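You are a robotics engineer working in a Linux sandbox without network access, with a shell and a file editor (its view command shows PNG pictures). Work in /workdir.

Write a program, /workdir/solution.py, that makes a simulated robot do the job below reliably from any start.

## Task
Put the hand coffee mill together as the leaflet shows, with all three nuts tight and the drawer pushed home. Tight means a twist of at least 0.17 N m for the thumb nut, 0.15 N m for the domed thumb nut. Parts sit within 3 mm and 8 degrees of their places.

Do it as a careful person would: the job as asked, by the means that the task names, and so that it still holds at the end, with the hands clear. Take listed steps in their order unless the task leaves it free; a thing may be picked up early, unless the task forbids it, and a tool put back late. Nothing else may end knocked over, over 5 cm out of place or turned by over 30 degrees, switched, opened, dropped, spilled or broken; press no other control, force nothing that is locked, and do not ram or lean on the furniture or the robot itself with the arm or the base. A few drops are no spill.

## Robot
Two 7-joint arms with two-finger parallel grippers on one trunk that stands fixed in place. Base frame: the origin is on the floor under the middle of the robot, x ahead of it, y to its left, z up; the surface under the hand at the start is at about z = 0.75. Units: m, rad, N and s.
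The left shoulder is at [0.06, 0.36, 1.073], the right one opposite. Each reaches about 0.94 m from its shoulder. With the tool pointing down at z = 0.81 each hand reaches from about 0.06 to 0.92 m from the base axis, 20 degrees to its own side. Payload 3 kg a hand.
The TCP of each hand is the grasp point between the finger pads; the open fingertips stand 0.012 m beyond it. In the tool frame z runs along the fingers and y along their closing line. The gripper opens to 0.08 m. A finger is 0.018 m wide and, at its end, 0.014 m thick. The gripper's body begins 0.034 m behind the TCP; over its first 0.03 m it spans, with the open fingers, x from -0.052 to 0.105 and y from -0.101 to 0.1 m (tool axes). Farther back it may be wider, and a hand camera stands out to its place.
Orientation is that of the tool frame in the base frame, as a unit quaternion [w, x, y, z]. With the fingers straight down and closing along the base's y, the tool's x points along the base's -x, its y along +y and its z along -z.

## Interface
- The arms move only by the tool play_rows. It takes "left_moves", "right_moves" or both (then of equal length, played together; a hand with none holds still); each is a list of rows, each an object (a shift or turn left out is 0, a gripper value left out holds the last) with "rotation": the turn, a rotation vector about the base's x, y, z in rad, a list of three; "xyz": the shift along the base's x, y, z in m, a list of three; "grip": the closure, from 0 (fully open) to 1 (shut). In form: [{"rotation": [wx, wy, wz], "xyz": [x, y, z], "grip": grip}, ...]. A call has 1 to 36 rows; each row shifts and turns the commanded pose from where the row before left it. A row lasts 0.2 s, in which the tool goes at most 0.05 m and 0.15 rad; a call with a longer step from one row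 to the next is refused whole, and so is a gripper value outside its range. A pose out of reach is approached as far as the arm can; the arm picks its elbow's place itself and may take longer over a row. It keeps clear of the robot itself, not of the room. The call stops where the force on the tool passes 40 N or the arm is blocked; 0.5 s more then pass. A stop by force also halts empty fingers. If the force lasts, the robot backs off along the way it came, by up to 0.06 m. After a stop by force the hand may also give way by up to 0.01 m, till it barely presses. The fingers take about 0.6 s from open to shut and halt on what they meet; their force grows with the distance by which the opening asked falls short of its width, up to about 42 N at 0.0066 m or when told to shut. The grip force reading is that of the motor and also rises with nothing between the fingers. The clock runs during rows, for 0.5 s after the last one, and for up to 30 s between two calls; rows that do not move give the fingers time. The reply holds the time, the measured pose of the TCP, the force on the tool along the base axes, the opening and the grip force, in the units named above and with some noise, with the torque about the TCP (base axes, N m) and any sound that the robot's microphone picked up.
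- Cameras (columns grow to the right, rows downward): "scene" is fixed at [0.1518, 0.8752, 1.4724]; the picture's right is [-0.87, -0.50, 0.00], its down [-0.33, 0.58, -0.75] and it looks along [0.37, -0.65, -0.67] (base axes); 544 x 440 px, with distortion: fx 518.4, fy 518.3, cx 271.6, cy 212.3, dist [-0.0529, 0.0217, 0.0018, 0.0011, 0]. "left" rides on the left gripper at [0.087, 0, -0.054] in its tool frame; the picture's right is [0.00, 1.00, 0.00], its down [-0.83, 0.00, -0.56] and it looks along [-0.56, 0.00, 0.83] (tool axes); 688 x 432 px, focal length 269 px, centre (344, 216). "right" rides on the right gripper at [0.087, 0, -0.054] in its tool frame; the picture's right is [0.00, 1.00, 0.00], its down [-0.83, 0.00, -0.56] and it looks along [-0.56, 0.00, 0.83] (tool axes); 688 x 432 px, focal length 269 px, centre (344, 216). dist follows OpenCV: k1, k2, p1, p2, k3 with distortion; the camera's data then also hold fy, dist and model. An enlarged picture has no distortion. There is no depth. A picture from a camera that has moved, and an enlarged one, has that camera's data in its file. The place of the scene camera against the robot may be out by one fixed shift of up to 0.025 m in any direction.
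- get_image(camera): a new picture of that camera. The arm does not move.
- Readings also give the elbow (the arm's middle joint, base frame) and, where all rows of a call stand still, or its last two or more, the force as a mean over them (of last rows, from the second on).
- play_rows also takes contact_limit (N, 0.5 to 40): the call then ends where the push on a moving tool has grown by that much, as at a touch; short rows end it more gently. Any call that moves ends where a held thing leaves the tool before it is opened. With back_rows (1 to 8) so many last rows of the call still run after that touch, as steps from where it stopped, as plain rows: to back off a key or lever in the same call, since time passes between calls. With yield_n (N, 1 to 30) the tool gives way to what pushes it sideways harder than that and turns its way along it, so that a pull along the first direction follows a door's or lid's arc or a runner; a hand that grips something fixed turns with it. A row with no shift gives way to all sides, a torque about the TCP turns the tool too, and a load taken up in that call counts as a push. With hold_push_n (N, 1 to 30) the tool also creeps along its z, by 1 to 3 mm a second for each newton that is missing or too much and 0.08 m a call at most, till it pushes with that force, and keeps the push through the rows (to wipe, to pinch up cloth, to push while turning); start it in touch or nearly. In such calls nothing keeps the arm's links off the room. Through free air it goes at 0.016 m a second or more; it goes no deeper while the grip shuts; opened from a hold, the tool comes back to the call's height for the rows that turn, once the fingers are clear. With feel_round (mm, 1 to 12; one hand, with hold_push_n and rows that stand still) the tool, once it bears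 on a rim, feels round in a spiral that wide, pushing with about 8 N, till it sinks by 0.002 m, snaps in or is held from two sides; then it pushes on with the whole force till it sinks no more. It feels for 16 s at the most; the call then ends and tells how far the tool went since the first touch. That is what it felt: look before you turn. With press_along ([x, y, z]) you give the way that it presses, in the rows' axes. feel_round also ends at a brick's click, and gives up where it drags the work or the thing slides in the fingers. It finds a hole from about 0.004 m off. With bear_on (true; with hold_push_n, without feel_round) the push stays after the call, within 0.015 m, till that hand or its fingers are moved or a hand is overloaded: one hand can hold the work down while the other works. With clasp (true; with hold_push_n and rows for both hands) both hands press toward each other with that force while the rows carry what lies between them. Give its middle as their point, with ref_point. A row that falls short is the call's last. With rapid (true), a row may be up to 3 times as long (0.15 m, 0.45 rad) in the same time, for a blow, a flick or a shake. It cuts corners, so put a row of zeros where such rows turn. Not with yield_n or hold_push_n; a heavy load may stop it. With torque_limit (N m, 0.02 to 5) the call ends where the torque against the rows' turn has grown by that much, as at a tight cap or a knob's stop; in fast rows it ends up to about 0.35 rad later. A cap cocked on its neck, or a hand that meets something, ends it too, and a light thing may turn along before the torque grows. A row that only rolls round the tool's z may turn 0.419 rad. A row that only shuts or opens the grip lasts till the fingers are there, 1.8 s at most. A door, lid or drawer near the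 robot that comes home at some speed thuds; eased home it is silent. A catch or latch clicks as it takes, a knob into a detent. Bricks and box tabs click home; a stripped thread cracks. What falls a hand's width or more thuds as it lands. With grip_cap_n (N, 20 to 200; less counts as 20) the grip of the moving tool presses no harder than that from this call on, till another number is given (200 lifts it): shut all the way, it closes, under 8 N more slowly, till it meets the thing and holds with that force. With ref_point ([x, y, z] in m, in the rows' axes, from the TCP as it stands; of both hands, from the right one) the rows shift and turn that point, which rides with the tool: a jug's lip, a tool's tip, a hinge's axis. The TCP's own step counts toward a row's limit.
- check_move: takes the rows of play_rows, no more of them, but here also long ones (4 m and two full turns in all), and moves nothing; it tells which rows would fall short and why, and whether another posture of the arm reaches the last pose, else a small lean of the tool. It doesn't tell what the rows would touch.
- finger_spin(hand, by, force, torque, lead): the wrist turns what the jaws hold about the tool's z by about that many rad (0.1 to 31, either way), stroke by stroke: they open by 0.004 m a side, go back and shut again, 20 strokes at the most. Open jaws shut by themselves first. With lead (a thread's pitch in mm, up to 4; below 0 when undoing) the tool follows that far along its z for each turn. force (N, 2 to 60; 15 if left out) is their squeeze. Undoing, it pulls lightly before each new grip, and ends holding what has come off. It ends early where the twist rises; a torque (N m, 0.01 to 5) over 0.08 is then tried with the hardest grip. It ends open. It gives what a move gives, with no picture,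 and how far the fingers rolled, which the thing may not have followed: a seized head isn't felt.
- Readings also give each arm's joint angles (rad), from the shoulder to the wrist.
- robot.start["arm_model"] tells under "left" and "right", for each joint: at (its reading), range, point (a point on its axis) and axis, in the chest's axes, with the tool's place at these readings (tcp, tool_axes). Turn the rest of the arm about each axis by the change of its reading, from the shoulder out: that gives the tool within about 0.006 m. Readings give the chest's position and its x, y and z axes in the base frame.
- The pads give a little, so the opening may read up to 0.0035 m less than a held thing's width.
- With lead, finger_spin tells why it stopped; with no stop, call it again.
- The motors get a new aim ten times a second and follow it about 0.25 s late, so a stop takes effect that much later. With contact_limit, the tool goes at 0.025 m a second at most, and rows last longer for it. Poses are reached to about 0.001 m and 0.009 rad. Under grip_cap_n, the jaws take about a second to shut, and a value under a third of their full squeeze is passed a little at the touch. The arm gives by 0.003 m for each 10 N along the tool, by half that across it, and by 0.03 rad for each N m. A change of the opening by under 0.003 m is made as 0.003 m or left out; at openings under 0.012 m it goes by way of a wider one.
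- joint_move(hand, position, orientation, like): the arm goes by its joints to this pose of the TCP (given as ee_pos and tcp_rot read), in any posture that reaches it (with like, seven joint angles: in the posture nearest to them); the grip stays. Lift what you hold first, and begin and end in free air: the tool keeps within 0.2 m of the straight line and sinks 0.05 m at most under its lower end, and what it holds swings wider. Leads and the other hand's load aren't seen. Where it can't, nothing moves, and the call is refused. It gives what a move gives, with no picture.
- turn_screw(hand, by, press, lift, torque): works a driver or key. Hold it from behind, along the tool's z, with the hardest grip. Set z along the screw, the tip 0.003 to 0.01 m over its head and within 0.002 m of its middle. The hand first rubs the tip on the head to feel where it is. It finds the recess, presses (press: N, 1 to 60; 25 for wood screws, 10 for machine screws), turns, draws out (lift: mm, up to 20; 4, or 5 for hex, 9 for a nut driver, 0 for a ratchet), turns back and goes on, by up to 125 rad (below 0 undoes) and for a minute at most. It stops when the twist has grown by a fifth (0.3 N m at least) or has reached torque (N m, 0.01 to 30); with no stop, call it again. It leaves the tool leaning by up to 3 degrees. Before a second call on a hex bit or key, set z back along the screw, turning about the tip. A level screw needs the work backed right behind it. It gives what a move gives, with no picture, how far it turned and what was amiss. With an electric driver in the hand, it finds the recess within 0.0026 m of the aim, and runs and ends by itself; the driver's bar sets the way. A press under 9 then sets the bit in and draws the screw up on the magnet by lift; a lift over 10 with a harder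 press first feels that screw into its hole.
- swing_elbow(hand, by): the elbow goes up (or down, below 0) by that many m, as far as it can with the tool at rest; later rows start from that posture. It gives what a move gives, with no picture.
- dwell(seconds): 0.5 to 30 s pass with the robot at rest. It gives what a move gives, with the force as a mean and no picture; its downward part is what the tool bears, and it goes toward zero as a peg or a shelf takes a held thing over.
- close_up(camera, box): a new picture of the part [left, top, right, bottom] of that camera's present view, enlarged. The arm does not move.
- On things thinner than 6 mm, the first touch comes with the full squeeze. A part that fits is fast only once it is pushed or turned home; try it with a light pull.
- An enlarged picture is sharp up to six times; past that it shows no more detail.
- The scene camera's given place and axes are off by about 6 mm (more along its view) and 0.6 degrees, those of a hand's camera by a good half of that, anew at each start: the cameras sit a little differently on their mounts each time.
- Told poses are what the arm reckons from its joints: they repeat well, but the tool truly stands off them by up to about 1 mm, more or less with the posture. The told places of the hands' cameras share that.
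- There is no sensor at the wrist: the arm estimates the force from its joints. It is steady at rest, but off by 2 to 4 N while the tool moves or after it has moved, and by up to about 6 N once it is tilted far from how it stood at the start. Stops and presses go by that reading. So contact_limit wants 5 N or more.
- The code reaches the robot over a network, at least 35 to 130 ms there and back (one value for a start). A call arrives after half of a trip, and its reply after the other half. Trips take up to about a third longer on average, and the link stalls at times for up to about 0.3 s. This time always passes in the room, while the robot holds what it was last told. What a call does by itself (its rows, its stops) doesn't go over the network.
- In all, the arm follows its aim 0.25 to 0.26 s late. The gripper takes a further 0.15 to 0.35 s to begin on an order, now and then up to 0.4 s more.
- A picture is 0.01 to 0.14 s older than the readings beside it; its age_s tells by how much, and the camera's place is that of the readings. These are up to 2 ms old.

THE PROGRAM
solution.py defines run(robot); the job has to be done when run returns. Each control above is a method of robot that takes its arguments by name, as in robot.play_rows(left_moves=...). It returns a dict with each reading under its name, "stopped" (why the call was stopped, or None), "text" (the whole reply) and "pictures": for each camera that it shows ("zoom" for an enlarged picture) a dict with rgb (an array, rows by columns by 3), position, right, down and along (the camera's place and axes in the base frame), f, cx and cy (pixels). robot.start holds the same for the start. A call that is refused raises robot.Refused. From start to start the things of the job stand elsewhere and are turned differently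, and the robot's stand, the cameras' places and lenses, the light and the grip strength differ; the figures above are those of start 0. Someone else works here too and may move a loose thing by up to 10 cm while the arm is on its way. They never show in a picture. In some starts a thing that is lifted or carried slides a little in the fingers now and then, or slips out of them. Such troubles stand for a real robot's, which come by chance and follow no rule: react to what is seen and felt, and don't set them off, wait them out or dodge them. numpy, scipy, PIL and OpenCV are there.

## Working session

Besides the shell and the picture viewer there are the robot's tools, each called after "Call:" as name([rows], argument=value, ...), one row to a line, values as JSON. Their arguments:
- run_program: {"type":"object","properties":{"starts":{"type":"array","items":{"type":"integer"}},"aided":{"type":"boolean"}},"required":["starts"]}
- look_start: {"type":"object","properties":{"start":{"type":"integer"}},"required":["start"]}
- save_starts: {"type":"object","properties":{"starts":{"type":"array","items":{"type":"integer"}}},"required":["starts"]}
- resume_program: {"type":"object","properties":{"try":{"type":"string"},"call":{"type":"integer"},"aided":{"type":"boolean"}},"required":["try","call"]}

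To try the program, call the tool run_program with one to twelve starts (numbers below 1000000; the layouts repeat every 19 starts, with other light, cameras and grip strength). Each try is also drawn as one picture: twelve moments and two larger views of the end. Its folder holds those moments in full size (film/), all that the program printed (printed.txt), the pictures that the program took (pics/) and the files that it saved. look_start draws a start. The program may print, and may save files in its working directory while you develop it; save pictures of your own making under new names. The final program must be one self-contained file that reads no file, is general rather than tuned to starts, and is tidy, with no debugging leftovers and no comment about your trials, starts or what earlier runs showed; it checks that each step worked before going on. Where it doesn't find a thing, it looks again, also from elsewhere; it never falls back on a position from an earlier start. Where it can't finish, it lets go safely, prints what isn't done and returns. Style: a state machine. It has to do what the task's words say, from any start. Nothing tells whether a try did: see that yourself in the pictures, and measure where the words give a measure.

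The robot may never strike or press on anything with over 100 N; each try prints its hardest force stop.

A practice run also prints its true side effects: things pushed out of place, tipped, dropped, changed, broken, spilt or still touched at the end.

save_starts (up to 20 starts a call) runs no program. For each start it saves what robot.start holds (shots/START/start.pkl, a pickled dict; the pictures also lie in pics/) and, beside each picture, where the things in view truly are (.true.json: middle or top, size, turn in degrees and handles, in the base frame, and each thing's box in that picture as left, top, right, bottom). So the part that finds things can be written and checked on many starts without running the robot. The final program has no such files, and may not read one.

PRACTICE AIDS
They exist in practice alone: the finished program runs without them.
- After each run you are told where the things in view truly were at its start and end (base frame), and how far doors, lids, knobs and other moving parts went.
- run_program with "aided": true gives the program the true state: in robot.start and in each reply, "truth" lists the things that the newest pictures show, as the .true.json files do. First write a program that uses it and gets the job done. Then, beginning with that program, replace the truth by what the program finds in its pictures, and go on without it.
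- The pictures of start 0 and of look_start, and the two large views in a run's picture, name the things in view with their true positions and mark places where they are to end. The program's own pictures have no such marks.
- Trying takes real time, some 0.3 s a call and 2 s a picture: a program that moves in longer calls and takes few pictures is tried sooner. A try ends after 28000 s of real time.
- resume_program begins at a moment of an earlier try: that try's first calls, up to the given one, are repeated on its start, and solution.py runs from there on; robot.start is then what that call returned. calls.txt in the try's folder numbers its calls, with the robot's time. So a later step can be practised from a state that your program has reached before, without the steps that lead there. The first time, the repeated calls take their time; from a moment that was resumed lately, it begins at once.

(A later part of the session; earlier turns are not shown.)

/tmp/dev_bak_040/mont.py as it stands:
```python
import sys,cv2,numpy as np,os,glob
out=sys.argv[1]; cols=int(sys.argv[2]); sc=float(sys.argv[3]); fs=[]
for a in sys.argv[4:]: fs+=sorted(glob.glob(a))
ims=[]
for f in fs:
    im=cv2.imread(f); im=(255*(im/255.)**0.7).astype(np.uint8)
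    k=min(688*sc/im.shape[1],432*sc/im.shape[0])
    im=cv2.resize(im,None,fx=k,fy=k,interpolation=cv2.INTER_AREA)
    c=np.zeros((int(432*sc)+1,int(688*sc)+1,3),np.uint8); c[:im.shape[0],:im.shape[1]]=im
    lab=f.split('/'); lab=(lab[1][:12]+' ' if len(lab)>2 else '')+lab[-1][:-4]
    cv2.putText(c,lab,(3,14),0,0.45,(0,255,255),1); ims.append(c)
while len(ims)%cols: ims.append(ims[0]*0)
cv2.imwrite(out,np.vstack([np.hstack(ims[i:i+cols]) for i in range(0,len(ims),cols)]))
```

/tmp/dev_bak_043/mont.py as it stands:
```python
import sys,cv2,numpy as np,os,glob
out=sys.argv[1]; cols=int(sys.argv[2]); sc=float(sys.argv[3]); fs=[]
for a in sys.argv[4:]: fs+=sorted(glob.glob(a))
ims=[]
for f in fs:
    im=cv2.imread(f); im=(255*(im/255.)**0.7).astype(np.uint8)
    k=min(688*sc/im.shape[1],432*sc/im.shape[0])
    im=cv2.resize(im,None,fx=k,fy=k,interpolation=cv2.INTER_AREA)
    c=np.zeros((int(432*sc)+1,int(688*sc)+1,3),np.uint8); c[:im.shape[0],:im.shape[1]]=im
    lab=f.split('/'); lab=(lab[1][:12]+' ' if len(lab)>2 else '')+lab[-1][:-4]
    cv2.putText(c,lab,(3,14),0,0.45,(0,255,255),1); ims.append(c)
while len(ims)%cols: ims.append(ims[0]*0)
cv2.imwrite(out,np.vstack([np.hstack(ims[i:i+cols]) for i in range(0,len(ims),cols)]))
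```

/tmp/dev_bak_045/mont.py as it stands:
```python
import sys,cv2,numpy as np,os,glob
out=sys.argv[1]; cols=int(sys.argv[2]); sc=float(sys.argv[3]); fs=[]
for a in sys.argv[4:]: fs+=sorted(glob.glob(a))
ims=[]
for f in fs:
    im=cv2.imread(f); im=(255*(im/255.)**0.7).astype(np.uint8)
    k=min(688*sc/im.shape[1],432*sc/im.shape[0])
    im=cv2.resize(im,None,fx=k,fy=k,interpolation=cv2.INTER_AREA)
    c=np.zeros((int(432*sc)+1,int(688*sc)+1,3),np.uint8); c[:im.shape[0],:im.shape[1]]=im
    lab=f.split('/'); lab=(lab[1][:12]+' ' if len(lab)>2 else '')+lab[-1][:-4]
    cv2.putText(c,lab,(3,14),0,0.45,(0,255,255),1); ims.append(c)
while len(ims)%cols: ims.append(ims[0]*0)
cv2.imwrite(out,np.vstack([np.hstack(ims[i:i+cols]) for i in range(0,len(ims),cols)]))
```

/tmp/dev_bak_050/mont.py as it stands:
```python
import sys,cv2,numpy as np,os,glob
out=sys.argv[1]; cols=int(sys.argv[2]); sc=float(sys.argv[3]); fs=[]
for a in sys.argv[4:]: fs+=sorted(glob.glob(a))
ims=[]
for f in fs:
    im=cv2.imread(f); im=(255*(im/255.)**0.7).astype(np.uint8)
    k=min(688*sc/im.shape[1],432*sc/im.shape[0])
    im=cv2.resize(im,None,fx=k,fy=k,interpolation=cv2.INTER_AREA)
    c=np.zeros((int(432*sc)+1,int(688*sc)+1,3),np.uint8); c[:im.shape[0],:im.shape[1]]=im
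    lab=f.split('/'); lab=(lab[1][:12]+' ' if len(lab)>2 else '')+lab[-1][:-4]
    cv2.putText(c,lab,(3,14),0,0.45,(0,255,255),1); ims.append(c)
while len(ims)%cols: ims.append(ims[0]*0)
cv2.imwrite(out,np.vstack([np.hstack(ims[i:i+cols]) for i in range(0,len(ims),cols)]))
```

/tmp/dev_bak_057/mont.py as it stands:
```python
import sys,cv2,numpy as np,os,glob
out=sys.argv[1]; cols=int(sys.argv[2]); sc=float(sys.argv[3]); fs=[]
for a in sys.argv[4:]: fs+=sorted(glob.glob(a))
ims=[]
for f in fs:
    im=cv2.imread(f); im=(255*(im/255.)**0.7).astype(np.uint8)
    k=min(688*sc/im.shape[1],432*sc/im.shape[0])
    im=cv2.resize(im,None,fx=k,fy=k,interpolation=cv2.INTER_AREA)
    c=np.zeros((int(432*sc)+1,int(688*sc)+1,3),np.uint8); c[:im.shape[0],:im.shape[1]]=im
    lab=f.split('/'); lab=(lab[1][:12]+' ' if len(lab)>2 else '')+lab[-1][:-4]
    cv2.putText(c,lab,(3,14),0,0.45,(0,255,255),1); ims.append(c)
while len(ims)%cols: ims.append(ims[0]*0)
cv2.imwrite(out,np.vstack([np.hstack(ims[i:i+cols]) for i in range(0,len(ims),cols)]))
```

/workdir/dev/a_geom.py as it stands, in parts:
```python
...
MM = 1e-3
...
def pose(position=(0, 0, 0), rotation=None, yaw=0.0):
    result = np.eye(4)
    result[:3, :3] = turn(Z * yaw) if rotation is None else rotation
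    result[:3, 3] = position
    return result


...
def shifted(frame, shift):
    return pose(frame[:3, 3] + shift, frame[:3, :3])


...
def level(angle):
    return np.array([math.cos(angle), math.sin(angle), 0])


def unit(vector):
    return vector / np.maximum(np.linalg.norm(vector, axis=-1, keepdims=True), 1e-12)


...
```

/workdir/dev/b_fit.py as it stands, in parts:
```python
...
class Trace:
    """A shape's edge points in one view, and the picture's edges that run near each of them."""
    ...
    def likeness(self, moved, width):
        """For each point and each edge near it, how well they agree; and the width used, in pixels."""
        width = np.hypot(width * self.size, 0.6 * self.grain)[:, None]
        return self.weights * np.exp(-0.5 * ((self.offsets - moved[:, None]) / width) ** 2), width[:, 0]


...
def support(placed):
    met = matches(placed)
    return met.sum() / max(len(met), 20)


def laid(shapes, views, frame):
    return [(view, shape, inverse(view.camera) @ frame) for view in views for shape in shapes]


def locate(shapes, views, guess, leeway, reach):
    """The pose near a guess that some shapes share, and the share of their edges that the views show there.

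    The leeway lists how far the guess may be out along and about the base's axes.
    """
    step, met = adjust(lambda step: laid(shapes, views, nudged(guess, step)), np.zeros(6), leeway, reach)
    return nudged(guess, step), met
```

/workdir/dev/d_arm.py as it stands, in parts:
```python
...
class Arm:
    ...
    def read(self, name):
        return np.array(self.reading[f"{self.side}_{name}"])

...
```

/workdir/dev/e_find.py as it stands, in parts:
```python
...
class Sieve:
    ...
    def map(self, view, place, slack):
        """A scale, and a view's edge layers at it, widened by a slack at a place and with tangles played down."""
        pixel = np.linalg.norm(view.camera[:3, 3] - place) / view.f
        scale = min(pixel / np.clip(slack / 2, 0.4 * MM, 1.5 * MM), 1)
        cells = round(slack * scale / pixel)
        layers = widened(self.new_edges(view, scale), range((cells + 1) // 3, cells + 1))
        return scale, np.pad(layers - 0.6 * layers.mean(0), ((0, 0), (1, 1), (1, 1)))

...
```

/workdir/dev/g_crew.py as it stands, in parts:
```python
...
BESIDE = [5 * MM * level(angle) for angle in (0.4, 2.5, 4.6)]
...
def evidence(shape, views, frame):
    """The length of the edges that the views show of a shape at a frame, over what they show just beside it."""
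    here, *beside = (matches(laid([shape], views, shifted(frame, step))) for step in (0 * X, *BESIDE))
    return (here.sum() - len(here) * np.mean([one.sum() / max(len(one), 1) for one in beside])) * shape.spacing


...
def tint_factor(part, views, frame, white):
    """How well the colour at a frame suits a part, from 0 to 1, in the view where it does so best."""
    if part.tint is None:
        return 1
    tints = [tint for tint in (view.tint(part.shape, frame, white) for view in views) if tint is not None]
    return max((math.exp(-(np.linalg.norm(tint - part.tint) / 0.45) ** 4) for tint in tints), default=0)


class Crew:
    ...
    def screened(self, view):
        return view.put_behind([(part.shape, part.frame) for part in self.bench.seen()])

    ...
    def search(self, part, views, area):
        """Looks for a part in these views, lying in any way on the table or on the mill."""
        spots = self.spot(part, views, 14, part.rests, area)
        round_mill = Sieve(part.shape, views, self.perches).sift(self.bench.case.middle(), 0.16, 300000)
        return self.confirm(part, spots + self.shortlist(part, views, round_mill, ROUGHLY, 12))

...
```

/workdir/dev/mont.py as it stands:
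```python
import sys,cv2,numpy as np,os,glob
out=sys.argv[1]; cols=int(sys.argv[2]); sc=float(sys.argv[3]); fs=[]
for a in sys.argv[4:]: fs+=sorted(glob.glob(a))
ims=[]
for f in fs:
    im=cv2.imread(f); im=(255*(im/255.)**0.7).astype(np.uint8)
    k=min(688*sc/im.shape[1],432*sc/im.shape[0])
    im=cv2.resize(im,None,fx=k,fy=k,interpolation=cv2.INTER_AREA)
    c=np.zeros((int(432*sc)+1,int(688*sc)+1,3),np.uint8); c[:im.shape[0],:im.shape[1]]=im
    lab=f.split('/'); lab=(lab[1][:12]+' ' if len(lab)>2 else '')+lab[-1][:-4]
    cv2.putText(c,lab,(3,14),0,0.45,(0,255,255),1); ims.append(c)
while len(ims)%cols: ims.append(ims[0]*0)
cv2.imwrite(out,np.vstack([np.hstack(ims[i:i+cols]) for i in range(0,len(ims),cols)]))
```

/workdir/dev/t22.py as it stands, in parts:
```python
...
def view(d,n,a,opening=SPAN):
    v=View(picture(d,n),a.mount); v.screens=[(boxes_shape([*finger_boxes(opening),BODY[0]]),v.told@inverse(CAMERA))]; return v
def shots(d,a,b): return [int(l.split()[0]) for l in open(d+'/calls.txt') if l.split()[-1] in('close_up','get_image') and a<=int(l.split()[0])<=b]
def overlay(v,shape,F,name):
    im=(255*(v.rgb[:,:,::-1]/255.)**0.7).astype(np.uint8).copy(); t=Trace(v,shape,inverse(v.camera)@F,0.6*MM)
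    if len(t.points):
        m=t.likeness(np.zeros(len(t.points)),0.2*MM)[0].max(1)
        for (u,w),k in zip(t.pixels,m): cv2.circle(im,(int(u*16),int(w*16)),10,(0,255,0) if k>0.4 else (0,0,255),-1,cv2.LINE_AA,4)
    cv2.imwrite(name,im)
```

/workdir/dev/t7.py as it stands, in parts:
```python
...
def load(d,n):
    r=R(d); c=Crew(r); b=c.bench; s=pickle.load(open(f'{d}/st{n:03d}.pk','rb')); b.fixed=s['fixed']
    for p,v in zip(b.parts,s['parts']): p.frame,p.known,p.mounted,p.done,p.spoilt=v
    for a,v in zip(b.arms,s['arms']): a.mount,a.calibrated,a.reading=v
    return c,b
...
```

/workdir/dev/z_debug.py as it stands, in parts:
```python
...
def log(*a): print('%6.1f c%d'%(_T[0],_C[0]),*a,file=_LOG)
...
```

```bash
cd /workdir; python3 dev/mont.py /tmp/m.png 2 1.0 runs/058_start179/d001_ex0.jpg runs/058_start179/d001_ex1.jpg runs/058_start179/d115_ex0.jpg runs/058_start179/d115_ex1.jpg; ls runs/058_start179/pics | head -5
```

```text
000_left.json
000_left.png
000_right.json
000_right.png
000_scene.json
```

View /tmp/m.png

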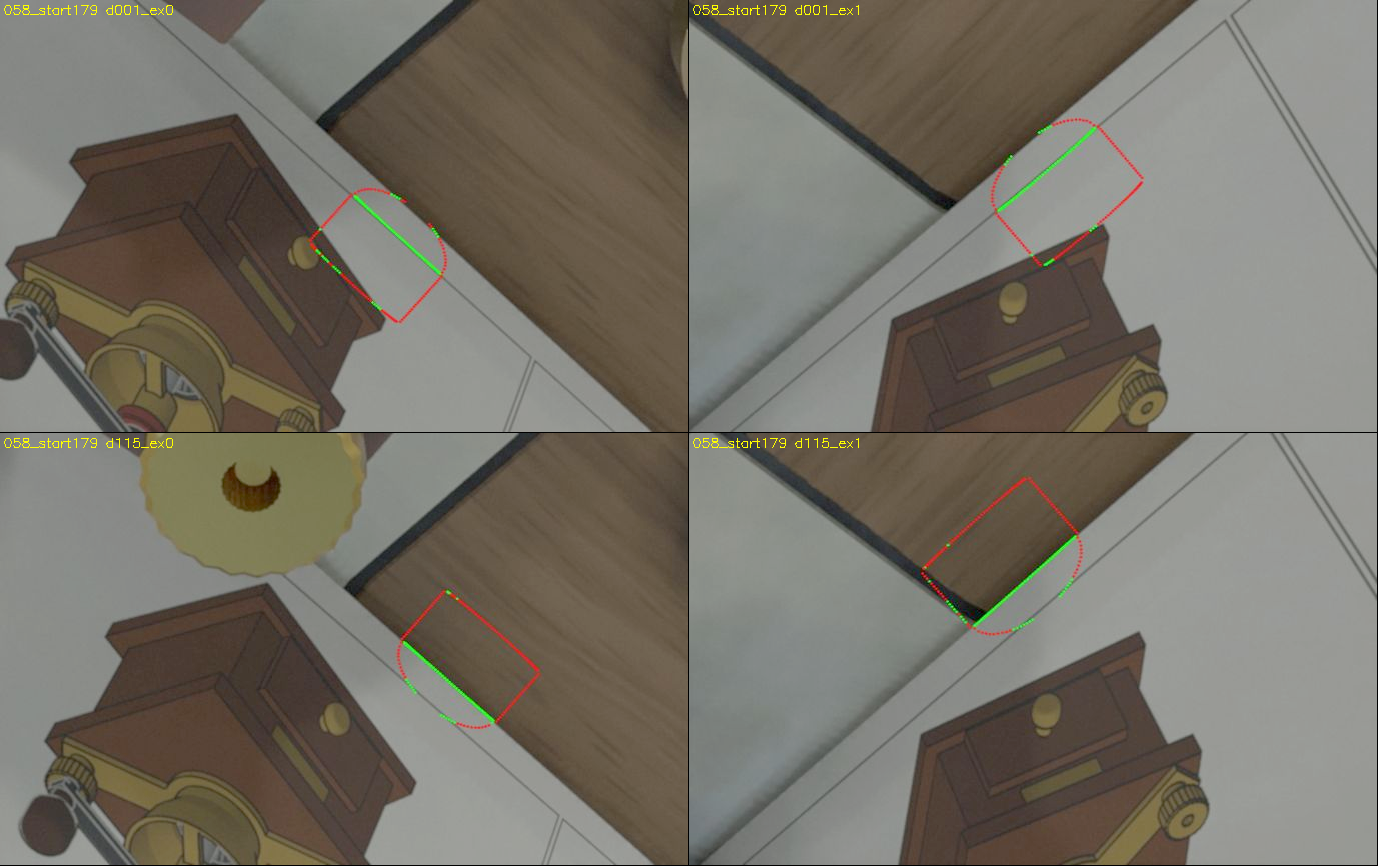

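```bash
cd /workdir; cat dev/b_fit.py; cat dev/z_debug.py; cat dev/t22.py; cat dev/t7.py
```

```text
# --------------------------------------------------------------------------- pictures and fitting

class View:
    """A picture, the place of its camera, and the things known to stand in front of it."""

    def __init__(self, picture, mount=None):
        self.rgb = picture["rgb"]
        self.f = picture["f"]
        self.centre = np.array([picture["cx"], picture["cy"]]) - 0.5
        axes = np.array([picture["right"], picture["down"], picture["along"]]).T
        self.told = pose(picture["position"], Rotation.from_matrix(axes).as_matrix())
        self.camera = self.told if mount is None else self.told @ mount
        self.screens = []
        self.earlier = None         # a view from the same place, taken before the thing that is sought came there
        self._reduced, self._unexplained = {}, None

    def reduced(self, n):
        """The picture, its dark parts lifted, halved n times."""
        if n not in self._reduced:
            image = np.sqrt(self.rgb.astype(np.float32) / 255)
            if n:
                image = cv2.resize(image, None, fx=0.5 ** n, fy=0.5 ** n, interpolation=cv2.INTER_AREA)
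            self._reduced[n] = cv2.GaussianBlur(image, (0, 0), 0.7)
        return self._reduced[n]

    def pixels(self, seen):
        """Where points that are given in the camera's axes lie in the picture."""
        return self.centre + self.f * seen[..., :2] / np.maximum(seen[..., 2:], 1e-3)

    def project(self, points):
        return self.pixels(carry(inverse(self.camera), points))

    def inside(self, pixels, margin=3):
        size = np.array(self.rgb.shape[1::-1])
        return ((pixels > margin) & (pixels < size - 1 - margin)).all(-1)

    def shows(self, points, own=None):
        """Which of these points lie in the picture and behind none of its screens but their own."""
        shown = self.inside(self.project(points))
        for shape, frame in self.screens:
            if shape is not own:
                back = inverse(frame)
                shown[shown] = ~shape.hides(carry(back, points[shown]), carry(back, self.camera[:3, 3]))
        return shown

    @cached_property
    def unmasked(self):
        """Where the picture is not covered by the hand, which is its first screen."""
        mask = np.ones(self.rgb.shape[:2], np.uint8)
        shape, frame = self.screens[0]
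        for box in shape.boxes:
            corners = carry(inverse(self.camera) @ frame, list(product(*box.T)))
            cv2.fillConvexPoly(mask, cv2.convexHull(self.pixels(corners).clip(-9999, 9999).astype(np.int32)), 0)
        return cv2.erode(mask, np.ones((15, 15)))

    def put_behind(self, screens):
        """Takes note of the things, as (shape, frame), that stand in front of the camera besides the hand."""
        self.screens[1:], self._unexplained = screens, None
        return self

    @property
    def unexplained(self):
        """Where the picture shows neither the hand nor an edge of its other screens."""
        if self._unexplained is None:
            self._unexplained = self.unmasked.copy()
            for shape, frame in self.screens[1:]:
                eye = carry(inverse(frame), self.camera[:3, 3])
                points = np.vstack([shape.edges(eye)[0], shape.creases[~shape.hides(shape.creases, eye)]])
                pixels, radius = self.project(carry(frame, points)), int(1.5 + 1.5 * MM * self.f / np.linalg.norm(eye))
                for pixel in pixels[self.inside(pixels)].round().astype(int):
                    cv2.circle(self._unexplained, pixel.tolist(), radius, 0, -1)
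        return self._unexplained

    @property
    def white(self):
        """The colour of the brighter part of the picture, to measure tints against."""
        colours = self.rgb[self.unmasked > 0][::7].astype(float)
        return np.median(colours[colours.sum(1) > np.percentile(colours.sum(1), 60)], 0)

    def tint(self, shape, frame, white):
        """The logarithms of red and of blue over green on a shape; None if too little of it shows."""
        points = shape.cloud[::len(shape.cloud) // 200 + 1]
        points = carry(frame, points[~shape.hides(points, carry(inverse(frame), self.camera[:3, 3]))])
        points = points[self.shows(points, shape)]
        if len(points) < 10:
            return None
        red, green, blue = np.log((255 * np.median(self.sample(self.project(points)), 0) ** 2 + 3) / white)
        return np.array([red - green, blue - green])

    def sample(self, pixels, n=0):
        grid = ((pixels + 0.5) * 0.5 ** n - 0.5).astype(np.float32)
        flat = grid.reshape(len(grid), -1, 2)
        values = cv2.remap(self.reduced(n), flat, None, cv2.INTER_LINEAR, borderMode=cv2.BORDER_REPLICATE)
        return values.reshape(grid.shape[:-1] + (3,))


class Trace:
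    """A shape's edge points in one view, and the picture's edges that run near each of them."""

    FAINT = 0.005

    def __init__(self, view, shape, relative, reach):
        self.view = view
        points, tangents = shape.edges(inverse(relative)[:3, 3])
        ways = view.pixels(carry(relative, points + tangents * 0.1 * MM)) - view.pixels(carry(relative, points))
        size = view.f * MM / np.maximum(carry(relative, points)[:, 2], 1e-3)
        keep = view.shows(carry(view.camera @ relative, points), shape)
        keep &= np.linalg.norm(ways, axis=1) > 0.03 * size
        self.points, self.size, ways = points[keep], size[keep] / MM, unit(ways[keep])
        self.normals = ways[:, ::-1] * [1, -1]
        self.pixels = view.pixels(carry(relative, self.points))
        self.offsets, self.weights, self.grain = np.zeros((0, 1)), np.zeros((0, 1)), 1
        if len(self.points):
            self._search(ways, reach * np.median(self.size))

    def _search(self, ways, reach):
        n = int(np.clip(math.ceil(math.log2(max(reach, 1) / 12)), 0, 3))
        self.grain = 2 ** n
        span = int(reach / self.grain) + 4
        across = np.arange(-span, span + 1)[None, :, None, None] * self.normals[:, None, None]
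        along = np.arange(-2, 3)[None, None, :, None] * ways[:, None, None]
        strip = self.view.sample(self.pixels[:, None, None] + (across + along) * self.grain, n).mean(2)
        slope = np.linalg.norm(strip[:, 2:] - strip[:, :-2], axis=2) / 2
        left, mid, right = slope[:, :-2], slope[:, 1:-1], slope[:, 2:]
        peaks = np.where((mid > left) & (mid >= right), mid, 0)
        fine = 0.5 * (left - right) / np.minimum(left - 2 * mid + right, -1e-9)
        best = np.argsort(-peaks, axis=1)[:, :4]
        peaks = np.take_along_axis(peaks, best, 1)
        self.offsets = (best - span + 2 + np.take_along_axis(np.clip(fine, -1, 1), best, 1)) * self.grain
        self.weights = peaks ** 2 / (peaks ** 2 + (2 * self.FAINT) ** 2) * np.sqrt(peaks / (peaks[:, :1] + 1e-9))

    def moved(self, relative):
        return ((self.view.pixels(carry(relative, self.points)) - self.pixels) * self.normals).sum(1)

    def likeness(self, moved, width):
        """For each point and each edge near it, how well they agree; and the width used, in pixels."""
        width = np.hypot(width * self.size, 0.6 * self.grain)[:, None]
        return self.weights * np.exp(-0.5 * ((self.offsets - moved[:, None]) / width) ** 2), width[:, 0]


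def adjust(place, start, leeway, reach):
    """Finds the numbers that lay shapes best onto the edges in their views.

    place(numbers) lists (view, shape, the shape's pose in the camera's axes); leeway tells how far each
    number is expected to stray from its start. Returns the numbers and the share of edges that were met.
    """
    start, leeway = np.array(start, float), np.array(leeway, float)
    free = np.flatnonzero(leeway)
    numbers, fine = start.copy(), 0.12 * MM
    stages = [reach * 0.4 ** k for k in range(8) if reach * 0.4 ** k > 1.1 * MM] + [0.8 * MM, 0.5 * MM]
    for stage in stages:
        traces = [Trace(view, shape, relative, stage) for view, shape, relative in place(numbers)]
        slopes = []
        for i in free:
            tried = place(numbers + 1e-5 * (np.arange(len(numbers)) == i))
            slopes.append(np.concatenate([t.moved(r) for t, (_, _, r) in zip(traces, tried)]) / 1e-5)
        slopes = np.array(slopes).reshape(len(free), -1).T
        ends = np.cumsum([len(t.points) for t in traces])[:-1]
        step, pull = np.zeros(len(free)), 20 / leeway[free] ** 2
        for width in np.geomspace(0.5 * stage, max(0.2 * stage, fine), 6):
            aims, trust = [], []
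            for trace, moved in zip(traces, np.split(slopes @ step, ends)):
                likeness, pixels = trace.likeness(moved, width)
                total = likeness.sum(1)
                aims.append((likeness * trace.offsets).sum(1) / np.maximum(total, 1e-9))
                trust.append(total / (total + 0.15) / pixels ** 2)
            aims, trust = np.concatenate(aims), np.concatenate(trust)
            step = np.linalg.solve(slopes.T @ (slopes * trust[:, None]) + np.diag(pull),
                                   slopes.T @ (trust * aims) - pull * (numbers - start)[free])
        numbers[free] += step
    return numbers, support(place(numbers))


def matches(placed, width=0.2 * MM):
    """For each edge point that should be in sight, how well its picture bears it out, from 0 to 1."""
    traces = [Trace(view, shape, relative, 3 * width) for view, shape, relative in placed]
    return np.concatenate([t.likeness(np.zeros(len(t.points)), width)[0].max(1) for t in traces])


def support(placed):
    met = matches(placed)
    return met.sum() / max(len(met), 20)


def laid(shapes, views, frame):
    return [(view, shape, inverse(view.camera) @ frame) for view in views for shape in shapes]


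def locate(shapes, views, guess, leeway, reach):
    """The pose near a guess that some shapes share, and the share of their edges that the views show there.

    The leeway lists how far the guess may be out along and about the base's axes.
    """
    step, met = adjust(lambda step: laid(shapes, views, nudged(guess, step)), np.zeros(6), leeway, reach)
    return nudged(guess, step), met


# ---- development only
import pickle, time, traceback, sys
_LOG=open('log.txt','w',buffering=1); _N=[0]; _T=[0.0]; _C=[0]; _J=[None]; _TAG=['']; _CAP=[2800]
def log(*a): print('%6.1f c%d'%(_T[0],_C[0]),*a,file=_LOG)
def fmt(T): return '[%.1f %.1f %.1f] y%.1f t%.1f'%(*(T[:3,3]/MM),math.degrees(yaw_of(T)),math.degrees(tilt_of(T)))
def _draw(placed,tag):
    ims={}
    for view,shape,rel in placed:
        if id(view) not in ims: ims[id(view)]=(255*(view.rgb[:,:,::-1]/255.)**0.7).astype(np.uint8).copy()
        im=ims[id(view)]; t=Trace(view,shape,rel,0.6*MM)
        if len(t.points):
            m=t.likeness(np.zeros(len(t.points)),0.2*MM)[0].max(1)
            for (u,v),k in zip(t.pixels,m): cv2.circle(im,(int(u*16),int(v*16)),12,(0,255,0) if k>0.4 else (0,0,255),-1,cv2.LINE_AA,4)
    for k,im in enumerate(ims.values()): cv2.imwrite('d%03d_%s%d.jpg'%(_N[0],tag,k),im,[1,80])
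    _N[0]+=1
def _name(shape):
    j=_J[0]; return next((p.name.split()[0] for p in j.bench.parts if p.shape is shape),'square')
_locate=locate
def locate(shapes,views,guess,leeway,reach):
    f,m=_locate(shapes,views,guess,leeway,reach); who=sys._getframe(1).f_code.co_name
    if who=='fit': who=sys._getframe(2).f_code.co_name
    if who not in('spot','<listcomp>','<genexpr>','sight_square','best_of') and _J[0].bench.case.frame is not None:
        b=_J[0].bench; n=_name(shapes[0]); rel=inverse(b.case.frame)@f
        if who=='match' and sys._getframe(2).f_locals['best']>m and sys._getframe(2).f_locals['guess'] is not sys._getframe(2).f_locals['guesses'][0]: return f,m
        log('   fit d%03d'%_N[0],who,n,'met %.2f'%m,'d',((f[:3,3]-guess[:3,3])/MM).round(1),np.degrees(turn_between(guess,f)).round(1),fmt(f) if n=='case' or np.linalg.norm(rel[:2,3])>.2 else 'rel '+fmt(rel))
        _draw(laid(shapes,views,f),n)
    elif who=='sight_square': _J[0]._sq=(views,shapes); _J[0]._sqm=getattr(_J[0],'_sqm',[])[-3:]+[round(m,2)]
    return f,m
def _after(cls,name,fn):
    old=getattr(cls,name)
    def new(self,*a,**k):
        r=old(self,*a,**k); fn(self,r,*a,**k); return r
    setattr(cls,name,new)
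def _sq(c,r,arm):
    f=c.bench.spindle.frame@pose(Z*SQUARE*MM); log('   square d%03d'%_N[0],[float(x) for x in _J[0]._sqm],r,fmt(inverse(c.bench.case.frame)@f)); _draw(laid(_J[0]._sq[1],_J[0]._sq[0],f),'square')
_after(Crew,'sight_square',_sq)
def _spot(c,r,part,views,*a):
    white=c.bench.left.white
    log('   spot',part.name,' | '.join('%.2f %s'%(s,fmt(f)) for s,f in r[:(5 if part.tint is None else 3)]),'tint',[np.round(t,2).tolist() for t in [v.tint(part.shape,r[0][1],white) for v in views] if t is not None][:2] if r else '')
_after(Crew,'spot',_spot)
def _mo(c,r,part,views,guesses,reach):
    guess=guesses[0]
    log('   make_out d%03d'%_N[0],part.name,'met %.2f ev %.0f'%(r[1],evidence(part.shape,views,r[0])/MM),fmt(guess),'->',fmt(r[0])); _draw(laid([part.shape],views,r[0]),'ex')
_after(Crew,'make_out',_mo)
def _cal(c,r,arm,views,*a):
    P=laid([c.bench.case.shape],views,c.bench.case.frame)
    log('   calib',arm.side,(arm.mount[:3,3]/MM).round(2),turn_between(np.eye(4),arm.mount).round(4),'met %.2f'%support(P),fmt(c.bench.case.frame))
_after(Crew,'calibrate',_cal)
def _ori(c,r,views):
    f=c.bench.case.frame; F=[f@pose(yaw=k*math.pi/2) for k in range(4)]
    log('   orient',fmt(f),'tops',[round(float(support(laid([c.bench.case.shape],views,g))),2) for g in F[:2]],'fronts',[round((matches(laid([c.opening],views,g))-.3).sum()) for g in F])
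_after(Crew,'orient_case',_ori)
_after(Arm,'feel',lambda a,r,t,*x:log('   feel short %.1f'%(r/MM),'F',a.reading[a.side+'_ft_force'],'side',((a.tool[:3,3]-t[:3,3])/MM).round(1)))
_after(Arm,'grip',lambda a,r,o:log('   grip %.1f'%(a.opening/MM),a.reading[a.side+'_finger_force']))
_travel=Crew.travel
def travel(c,arm,goal,*a):
    t0,q0=arm.tool,arm.joints
    try: _travel(c,arm,goal,*a)
    except Setback as e:
        log('   travel:',e,'from',fmt(t0),'h%.2f'%heading_of(t0),q0.round(2).tolist(),'to',fmt(goal),'h%.2f'%heading_of(goal),'now',fmt(arm.tool)); _save(_J[0],'plan'); raise
Crew.travel=travel
_after(Arm,'wriggle',lambda a,r,t,*x:log('   wriggle short %.1f'%(r/MM),'F',a.reading[a.side+'_ft_force'],'side',((a.tool[:3,3]-t[:3,3])/MM).round(1)))
_follow=Arm.follow
def follow(a,poses,*x,**k):
    tr=a.track(poses) if len(poses)>6 else None; _follow(a,poses,*x,**k)
    if tr and (np.abs(tr[-1]-a.joints).max()>.15): log('   track',tr[-1].round(2),'real',a.joints.round(2))
Arm.follow=follow
_call=Arm.call
def _tour(c,r,steps):
    if len(steps)>1: pickle.dump(([[dict(rgb=cv2.imencode('.png',v.rgb)[1],told=v.told,f=v.f,centre=v.centre) for v in g] for g in r],_J[0]._start.get('truth')),open('tour.pk','wb'))
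_after(Crew,'tour',_tour)
TIME_ALLOWED=2400
def call(self,name,**k):
    _C[0]+=1; t0=_T[0]
    if _T[0]>_CAP[0] or _C[0]>1800: raise KeyboardInterrupt('cap')
    try: r=getattr(self.robot,name)(**k)
    except self.robot.Refused as e: log('   REFUSED',name,e); raise Refused(f'{name} was refused: {e}')
    _T[0]=r.get('t',_T[0])
    if r.get('stopped') or name in('joint_move','swing_elbow','finger_spin'): log('   call',name,'%.1fs'%(_T[0]-t0),r.get('stopped'),r.get('fingers rolled',''),'q',np.round(r.get(self.side+'_joint angles',[]),2).tolist())
    if f'{self.side}_ee_pos' in r: self.reading=r
    if 'left the tool' in (r.get('stopped') or ''): raise Dropped('the part slipped out of the fingers')
    return r
Arm.call=call
def _wrap(name):
    old=getattr(Job,name)
    def new(self):
        t0=time.process_time(); m=self.move
        log(name.upper(),self.step.name)
        _save(self,name)
        try: r=old(self)
        except Setback as e: log('  SETBACK',e); raise
        except Exception: log('  SETBACK ERROR',traceback.format_exc()); raise
        if name=='plan' and r is State.GRASP:
            m=self.move; t=m.hold.part.frame@m.hold.grip; g=m.goal@m.hold.grip
            log('  move',m.hold.arm.side,m.hold.part.name,'at',fmt(m.hold.part.frame),'h%.1f>%.1f lean %.2f>%.2f'%(heading_of(t),heading_of(g),math.atan2(t[2,0],-t[2,2]),math.atan2(g[2,0],-g[2,2])),'fit' if m.fitting else 'to '+fmt(m.goal),'cpu %.1f'%(time.process_time()-t0))
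        return r
    setattr(Job,name,new)
def _save(j,name):
    if name=='plan':
        b=j.bench
        pickle.dump(dict(fixed=b.fixed.astype(np.float32),parts=[(p.frame,p.known,p.mounted,p.done,p.spoilt) for p in b.parts],arms=[(a.mount,a.calibrated,{k:v for k,v in a.reading.items() if k not in('pictures','truth')}) for a in b.arms],start=None),open('st%03d.pk'%_C[0],'wb'))
for _s in State:
    if _s is not State.END: _wrap(_s.name.lower())
def run(robot):
    j=_J[0]=Job(robot); j._start=robot.start; pickle.dump(robot.start,open('start.pk','wb'))
    try: j.run()
    except BaseException: log(traceback.format_exc()); print(traceback.format_exc()[-600:])
    log('END cpu %.0f'%time.process_time())
__name__='x'
exec(open('/workdir/dev/t7.py').read())
import json,glob,re
def picture(d,n):
    C=[int(l.split()[0]) for l in open(d+'/calls.txt') if l.split()[-1] in('close_up','get_image')]; P=sorted(glob.glob(d+'/pics/*.png'),key=lambda f:int(f.split('/')[-1].split('_')[0]))[3:]
    f=P[C.index(n)]; p=json.load(open(f[:-3]+'json')); p['rgb']=cv2.imread(f)[:,:,::-1]; return p
def view(d,n,a,opening=SPAN):
    v=View(picture(d,n),a.mount); v.screens=[(boxes_shape([*finger_boxes(opening),BODY[0]]),v.told@inverse(CAMERA))]; return v
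def shots(d,a,b): return [int(l.split()[0]) for l in open(d+'/calls.txt') if l.split()[-1] in('close_up','get_image') and a<=int(l.split()[0])<=b]
def overlay(v,shape,F,name):
    im=(255*(v.rgb[:,:,::-1]/255.)**0.7).astype(np.uint8).copy(); t=Trace(v,shape,inverse(v.camera)@F,0.6*MM)
    if len(t.points):
        m=t.likeness(np.zeros(len(t.points)),0.2*MM)[0].max(1)
        for (u,w),k in zip(t.pixels,m): cv2.circle(im,(int(u*16),int(w*16)),10,(0,255,0) if k>0.4 else (0,0,255),-1,cv2.LINE_AA,4)
    cv2.imwrite(name,im)
exec(open('/workdir/dev/off.py').read())
class R:
    def __init__(s,d): s.start=pickle.load(open(d+'/start.pk','rb'))
def load(d,n):
    r=R(d); c=Crew(r); b=c.bench; s=pickle.load(open(f'{d}/st{n:03d}.pk','rb')); b.fixed=s['fixed']
    for p,v in zip(b.parts,s['parts']): p.frame,p.known,p.mounted,p.done,p.spoilt=v
    for a,v in zip(b.arms,s['arms']): a.mount,a.calibrated,a.reading=v
    return c,b
if __name__=='__main__':
    c,b=load('runs/018_start39',18); a=b.left
    print(a.limits.round(2), a.joints, fmt(a.tool), fmt(b.right.tool))
    for place,h,l in STATIONS:
        for st in (0*X,.07*X,.07*Y):
            t=stance((0,0,0),h,l); t=shifted(t,place-(t@CAMERA)[:3,3]+st)
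            w=carry(t,-.207*Z); j=a.solve(t)
            print(place,st,'%.3f'%np.linalg.norm(w-a.pivots[0]),None if j is None else j.round(2))
```

```bash
cd /workdir; grep -c make_out runs/0{43,45,46,50,56,57,58}_*/log.txt | awk -F: '{s+=$2} END {print s}'; ls runs/058_start179/pics | sed -n 1,12p; ls runs/058_start179/*.pk | head; ls runs/045_start*/pics -d | head -3; grep -l "evidence" dev/t*.py; df -h /workdir | tail -1
```

```text
280
000_left.json
000_left.png
000_right.json
000_right.png
000_scene.json
000_scene.png
006_left.json
006_left.png
009_left.json
009_left.png
011_left.json
011_left.png
runs/058_start179/st056.pk
runs/058_start179/st084.pk
runs/058_start179/st113.pk
runs/058_start179/st149.pk
runs/058_start179/st160.pk
runs/058_start179/st168.pk
runs/058_start179/st190.pk
runs/058_start179/st262.pk
runs/058_start179/st286.pk
runs/058_start179/st363.pk
runs/045_start114/pics
runs/045_start115/pics
runs/045_start116/pics
dev/t34.py
dev/t37.py
dev/t39.py
/dev/vda        252G   18G   65G  21% /
```

```bash
cd /workdir; cat dev/t39.py; echo ------; cat dev/t37.py; echo -----; cat dev/off.py; grep -n "def yaw_of" -A8 dev/a_geom.py; grep -n "def tilt_of" -A4 dev/a_geom.py; grep -h make_out runs/0{56,57,58}_*/log.txt | awk '{print $5,$6,$7,$8,$9,$10}' | sed 's/\[.*//' | sort | head -150 | column -c 200
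```

```text
exec(open('/workdir/dev/t38.py').read())
fs=[]
for a in sys.argv[1:]:
    c,b,p,g,V,l=event(a); y=math.radians(float(re.search(r'\] y(\S+)',l)[1]))
    f,m=c.make_out(p,V,[pose(g,yaw=y)],.04); print(a,p.name,'%.2f'%m,fmt(f),'tint %.2f'%tint_factor(p,V,f,b.left.white),'ev %.0f'%(evidence(p.shape,V,f)/MM),'dist %.2f'%distinctness(p.shape,V,f))
    for k,v in enumerate(V): fs.append('/tmp/%s_%d.jpg'%(a.replace(':','_'),k)); overlay(v,p.shape,f,fs[-1])
import os; os.system('python3 dev/mont.py /tmp/m.png 4 0.5 '+' '.join(fs))
------
exec(open('/workdir/dev/t22.py').read())
ev=[]
for d in sorted(glob.glob('runs/0[34][0189]_start*')):
    for l in open(d+'/log.txt'):
        if 'make_out' in l: ev.append((d,int(l.split()[1][1:]),l))
k,m=map(int,sys.argv[1:3])
for d,n,l in ev[k::m]:
    if len(sys.argv)>3 and '%s:%d'%(d[5:],n) not in sys.argv[3:]: continue
    name=re.search(r'make_out d\d+ (.*) met',l)[1]; g=np.array(re.search(r'\[(.*?)\]',l)[1].split(),float)*MM
    st=max([k for k in (int(f[-6:-3]) for f in glob.glob(d+'/st[0-9]*.pk')) if k<=n],default=None)
    if st is None: continue
    c,b=load(d,st); p=next(p for p in b.parts if p.name==name); p.known=False
    y,t=[math.radians(float(x)) for x in re.search(r'\] y(\S+) t(\S+)',l).groups()]
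    V=[c.screened(view(d,k,b.left)) for k in shots(d,n-8,n)][-2:]
    rays=[(v.camera[:3,3],v.camera[:3,2]) for v in V]; Am=sum(np.eye(3)-np.outer(u,u) for _,u in rays); mid=np.linalg.lstsq(Am,sum((np.eye(3)-np.outer(u,u))@o for o,u in rays),rcond=None)[0]
    G0=pose(g,yaw=y)
    if t>.1 and p.name in('crank','spindle','drawer','hopper') and np.linalg.norm(mid-g)<.15: G0=shifted(G0,(mid-p.middle(G0))*(1,1,0))
    t0=time.time(); f,me=c.make_out(p,V,[G0],.04); e=evidence(p.shape,V,f)
    ok=me>SEEN and e>EVIDENT and (me>PLAIN or me*tint_factor(p,V,f,b.left.white)>SEEN)
    o=float(l.split('met')[1][:5]); og=np.array(re.search(r'-> \[(.*?)\]',l)[1].split(),float)*MM
    print('%s:%d'%(d[5:],n),name[:6],'old %.2f'%o,l.split('->')[1].strip(),'| new %.2f'%me,fmt(f),'ev %.0f'%(e/MM),'OK' if ok else 'no','free' if c.fits_in(p)(f) else 'INSIDE','same' if np.linalg.norm(og-f[:3,3])<.003 else 'diff','%.0fs'%(time.time()-t0),flush=True)
-----
import sys,time,pickle; sys.path.insert(0,'/workdir/dev'); import sv,lay
for f in 'a_geom b_fit e_find c_parts d_arm f_plan g_crew h_job'.split(): exec(compile(open(f'/workdir/dev/{f}.py').read(),f,'exec'))
NM={'mill case':'case','burr spindle':'spindle','ring burr':'ring','hopper':'hopper','thumb nut':'nut','thrust collar':'collar','crank':'crank','domed thumb nut':'dome','grounds drawer':'drawer'}
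def tp(t): n=NM[t['name']]; return pose(t['centre'][:2]+[TABLE],yaw=math.radians(t['yaw']))@pose({'crank':(-.0438,0,0),'drawer':(0,-.0447,0)}.get(n,(0,0,0)))
def fmt(T): return '[%.1f %.1f %.1f] yaw %.1f tilt %.2f'%(*(T[:3,3]/MM),math.degrees(yaw_of(T)),math.degrees(tilt_of(T)))
class R0:
    def __init__(s,k): s.start=pickle.load(open(f'/workdir/shots/{k}/start.pkl','rb'))
def bench(k):
    r=R0(k); b=Bench(Arm(r,'left'),Arm(r,'right')); T=lay.truth(k); nuts=list(b.nuts); fx=[]
    for t in T:
        n=NM.get(t['name'])
        if n:
            p=(nuts.pop(0) if nuts else b.case) if n=="nut" else getattr(b,n)
            if not p.known: p.frame=tp(t); p.known=True
        elif 'syrup' in t['name']:
            fx.append(carry(pose(t['centre'][:2]+[TABLE],yaw=math.radians(t['yaw'])),Shape(2).box((-25,25),(-25,25),(0,105)).box((-10,10),(-10,10),(105,132)).cloud))
            if 'vanilla' in t['name']: sh=np.array(t['centre'])-(.628,-.165,.816)
    L=([np.array(t['centre']) for t in T if 'leaflet' in t['name']]+[np.array((.91,.33,0))])[0]-sh
    for y0,y1,x0 in((L[1]-.21,L[1]+.21,L[0]-.0965),(-.6,-.185,.82)):
        fx.append(np.array([(x0+s*.12,y,TABLE+s*.265) for s in np.arange(0,1,.02) for y in np.arange(y0,y1,.006)])+sh)
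    fx.append(carry(pose(np.array((.72,.41,.75))+sh),Shape(2).lathe([(0,0),(22,0),(22,15),(0,15)]).cloud))
    b.fixed=np.vstack(fx); return b
def desc(m,fr):
    if m is None: return None
    t=fr@m.hold.grip; g=m.goal@m.hold.grip
    return '%s %s h%.1f>%.1f lean %.2f %s'%(m.hold.arm.side[0],m.hold.part.name[:6],heading_of(t),heading_of(g),math.atan2(t[2,0],-t[2,2]),'fit' if m.fitting else 'to '+fmt(m.goal))
88:def yaw_of(frame):
89-    return math.atan2(frame[1, 0], frame[0, 0])
90-
91-
92-def tilt_of(frame):
93-    return math.acos(np.clip(frame[2, 2], -1, 1))
94-
95-
96-def wrap(angle, period=2 * math.pi):
92:def tilt_of(frame):
93-    return math.acos(np.clip(frame[2, 2], -1, 1))
94-
95-
96-def wrap(angle, period=2 * math.pi):bash: column: command not found
```

```bash
cd /workdir; cat > dev/t59.py <<'EOF'
exec(open('/workdir/dev/t22.py').read())
ev=[]
for d in sorted(glob.glob('runs/04[356]_start*')+glob.glob('runs/05[0678]_start*')):
    for l in open(d+'/log.txt'):
        if 'make_out' in l and ' ev ' in l: ev.append((d,int(l.split()[1][1:]),l))
k,m=map(int,sys.argv[1:3]); out=[]
for d,n,l in ev[k::m]:
    name=re.search(r'make_out d\d+ (.*) met',l)[1]; o=float(l.split('met')[1][:5]); oe=float(re.search(r' ev (\S+)',l)[1])
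    if o<0.3: continue
    g=np.array(re.search(r'-> \[(.*?)\]',l)[1].split(),float)*MM
    y,t=[math.radians(float(x)) for x in re.search(r'-> .*\] y(\S+) t(\S+)',l).groups()]
    st=max([k for k in (int(f[-6:-3]) for f in glob.glob(d+'/st[0-9]*.pk')) if k<=n],default=None)
    pre=st is None
    if pre: st=min(int(f[-6:-3]) for f in glob.glob(d+'/st[0-9]*.pk'))
    try:
        c,b=load(d,st); p=next(p for p in b.parts if p.name==name); p.known=False
        S=shots(d,n-10,n)[-2:]; side=[x for x in open(d+'/calls.txt') if x.split()[0]==str(S[-1])]
        best=None
        for a in b.arms:
            V=[c.screened(view(d,k,a)) for k in S]
            for az in np.radians(np.arange(0,360,2 if t>.02 else 360)):
                z=np.array([math.sin(t)*math.cos(az),math.sin(t)*math.sin(az),math.cos(t)])
                x=np.cross(level(y+math.pi/2),z)
                if np.linalg.norm(x)<1e-6: continue
                x=unit(x); x*=np.sign(x@level(y)) or 1
                F=pose(g,np.array([x,np.cross(z,x),z]).T); s=support(laid([p.shape],V,F))
                if best is None or s>best[0]: best=(s,F,V)
            if best[0]>o-.1: break
        s,F,V=best; F,me=locate([p.shape],V,F,(.001,.001,.001,.02,.02,.02),1.5*MM)
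    except Exception as e: print(d,n,'ERR',e); continue
    rec=[]
    for step in (0*X,*BESIDE):
        r=[]
        for v,sh,rel in laid([p.shape],V,shifted(F,step)):
            T=Trace(v,sh,rel,.6*MM)
            r.append((T.likeness(np.zeros(len(T.points)),.2*MM)[0].max(1) if len(T.points) else np.zeros(0),T.normals,T.pixels,T.size))
        rec.append(r)
    tag='%s_%d'%(d[5:],n)
    for j,v in enumerate(V): overlay(v,p.shape,F,'/tmp/ev/%s_%d.jpg'%(tag,j))
    out.append(dict(tag=tag,name=name,old=o,olde=oe,met=me,ev=evidence(p.shape,V,F)/MM,F=F,rec=rec,spacing=p.shape.spacing,tint=tint_factor(p,V,F,b.left.white)))
    print(tag,name,o,oe,'%.2f %.0f'%(me,out[-1]['ev']),flush=True)
pickle.dump(out,open('/tmp/ev/out%d.pk'%k,'wb'))
EOF
mkdir -p /tmp/ev; export OMP_NUM_THREADS=1; (timeout 560 python3 dev/t59.py 0 2 > /tmp/ev/l0.txt 2>&1 &  timeout 560 python3 dev/t59.py 1 2 > /tmp/ev/l1.txt 2>&1; wait); wc -l /tmp/ev/l*.txt; head -5 /tmp/ev/l0.txt; grep -c ERR /tmp/ev/l*.txt; ls /tmp/ev/*.pk
```

```text
  140 /tmp/ev/l0.txt
  139 /tmp/ev/l1.txt
  279 total
043_start105_52 domed nut 0.56 112.0 0.56 112
043_start105_145 hopper 0.72 1290.0 0.72 1291
043_start107_297 first thumb nut 0.54 174.0 0.53 173
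043_start108_142 hopper 0.66 1214.0 0.66 1213
043_start109_53 ring burr 0.6 500.0 0.60 499
/tmp/ev/l0.txt:0
/tmp/ev/l1.txt:0
/tmp/ev/out0.pk
/tmp/ev/out1.pk
```

```bash
cd /workdir; cat > /tmp/ev/an.py <<'EOF'
import pickle,numpy as np,math
R=pickle.load(open('/tmp/ev/out0.pk','rb'))+pickle.load(open('/tmp/ev/out1.pk','rb'))
def cross(r):
    tot=0
    for m,n,p,s in r:
        if len(m): tot+=np.linalg.eigvalsh((n*m[:,None]).T@n)[0]
    return tot
def crossshare(r):
    a=b=0
    for m,n,p,s in r:
        if len(m):
            w,v=np.linalg.eigh((n*m[:,None]).T@n); u=(n@v[:,0])**2; a+=(m*u).sum(); b+=u.sum()
    return a/max(b,1e-9)
rows=[]
for e in R:
    here=e['rec'][0]
    rows.append((e['name'][:6],crossshare(here),e['tag'],e['old'],e['met'],e['ev'],cross(here)*e['spacing']*1000,math.degrees(math.acos(e['F'][2,2])),e['tint'],e['F'][:3,3]*1000))
rows.sort()
for r in rows:
    if r[1]<.42 or r[3]<.47: print('%-6s xs %.2f %-18s old %.2f met %.2f ev %4.0f cross %4.0f tilt %3.0f tint %.2f'%r[:9],r[9].round())
print(len(rows))
EOF
python3 /tmp/ev/an.py
```

```text
domed  xs 0.07 058_start179_56    old 0.50 met 0.50 ev   92 cross    5 tilt 114 tint 1.00 [770. 437. 767.]
domed  xs 0.09 058_start179_52    old 0.48 met 0.48 ev   88 cross    6 tilt  69 tint 1.00 [751. 425. 764.]
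domed  xs 0.12 058_start179_453   old 0.44 met 0.47 ev   95 cross    8 tilt  65 tint 1.00 [751. 419. 762.]
domed  xs 0.13 058_start179_441   old 0.51 met 0.51 ev  107 cross    8 tilt  67 tint 1.00 [737. 433. 764.]
domed  xs 0.14 058_start179_437   old 0.47 met 0.47 ev   90 cross    9 tilt  66 tint 1.00 [753. 416. 759.]
domed  xs 0.15 058_start179_449   old 0.53 met 0.53 ev  112 cross   10 tilt  67 tint 1.00 [737. 431. 763.]
domed  xs 0.16 058_start179_457   old 0.55 met 0.54 ev  112 cross   11 tilt  67 tint 1.00 [739. 419. 759.]
domed  xs 0.17 058_start179_445   old 0.47 met 0.47 ev   85 cross   11 tilt  64 tint 1.00 [753. 416. 759.]
domed  xs 0.20 058_start173_414   old 0.44 met 0.43 ev   69 cross   11 tilt  54 tint 1.00 [609. 118. 762.]
domed  xs 0.25 058_start173_418   old 0.34 met 0.35 ev   46 cross   27 tilt  47 tint 1.00 [614. 121. 762.]
domed  xs 0.33 045_start115_421   old 0.42 met 0.42 ev   91 cross   62 tilt  36 tint 1.00 [629. 288. 754.]
domed  xs 0.39 050_start144_421   old 0.46 met 0.46 ev  115 cross   76 tilt  13 tint 1.00 [634. 276. 754.]
domed  xs 0.40 056_start149_51    old 0.50 met 0.50 ev  116 cross   83 tilt   2 tint 0.99 [572. 140. 750.]
second xs 0.12 046_start133_347   old 0.51 met 0.51 ev  110 cross    8 tilt  67 tint 0.80 [795. 483. 761.]
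second xs 0.13 046_start133_327   old 0.41 met 0.41 ev   82 cross    9 tilt  46 tint 0.73 [789. 497. 756.]
second xs 0.15 046_start133_331   old 0.35 met 0.35 ev   50 cross   10 tilt  59 tint 0.81 [796. 497. 755.]
second xs 0.16 046_start133_351   old 0.43 met 0.40 ev   55 cross   11 tilt  65 tint 0.78 [798. 499. 752.]
second xs 0.18 046_start133_359   old 0.36 met 0.36 ev   41 cross   12 tilt 120 tint 0.76 [620. 346. 769.]
second xs 0.18 046_start133_335   old 0.40 met 0.40 ev   40 cross    9 tilt  62 tint 0.78 [502. 277. 754.]
second xs 0.18 046_start133_343   old 0.55 met 0.52 ev   72 cross   12 tilt 113 tint 0.93 [831. 414. 767.]
second xs 0.18 046_start133_363   old 0.31 met 0.31 ev   52 cross   20 tilt 117 tint 0.33 [545. 348. 768.]
second xs 0.19 046_start133_310   old 0.32 met 0.33 ev   30 cross   12 tilt  62 tint 0.55 [499. 221. 756.]
second xs 0.19 046_start133_367   old 0.42 met 0.42 ev   47 cross   13 tilt 130 tint 0.34 [825. 430. 771.]
second xs 0.20 046_start133_306   old 0.39 met 0.39 ev   61 cross   22 tilt  62 tint 0.68 [498. 239. 760.]
second xs 0.24 046_start133_339   old 0.52 met 0.52 ev   74 cross   16 tilt 132 tint 0.56 [827. 420. 768.]
second xs 0.29 046_start128_340   old 0.45 met 0.45 ev   66 cross    9 tilt  56 tint 0.64 [596. 398. 755.]
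279
```

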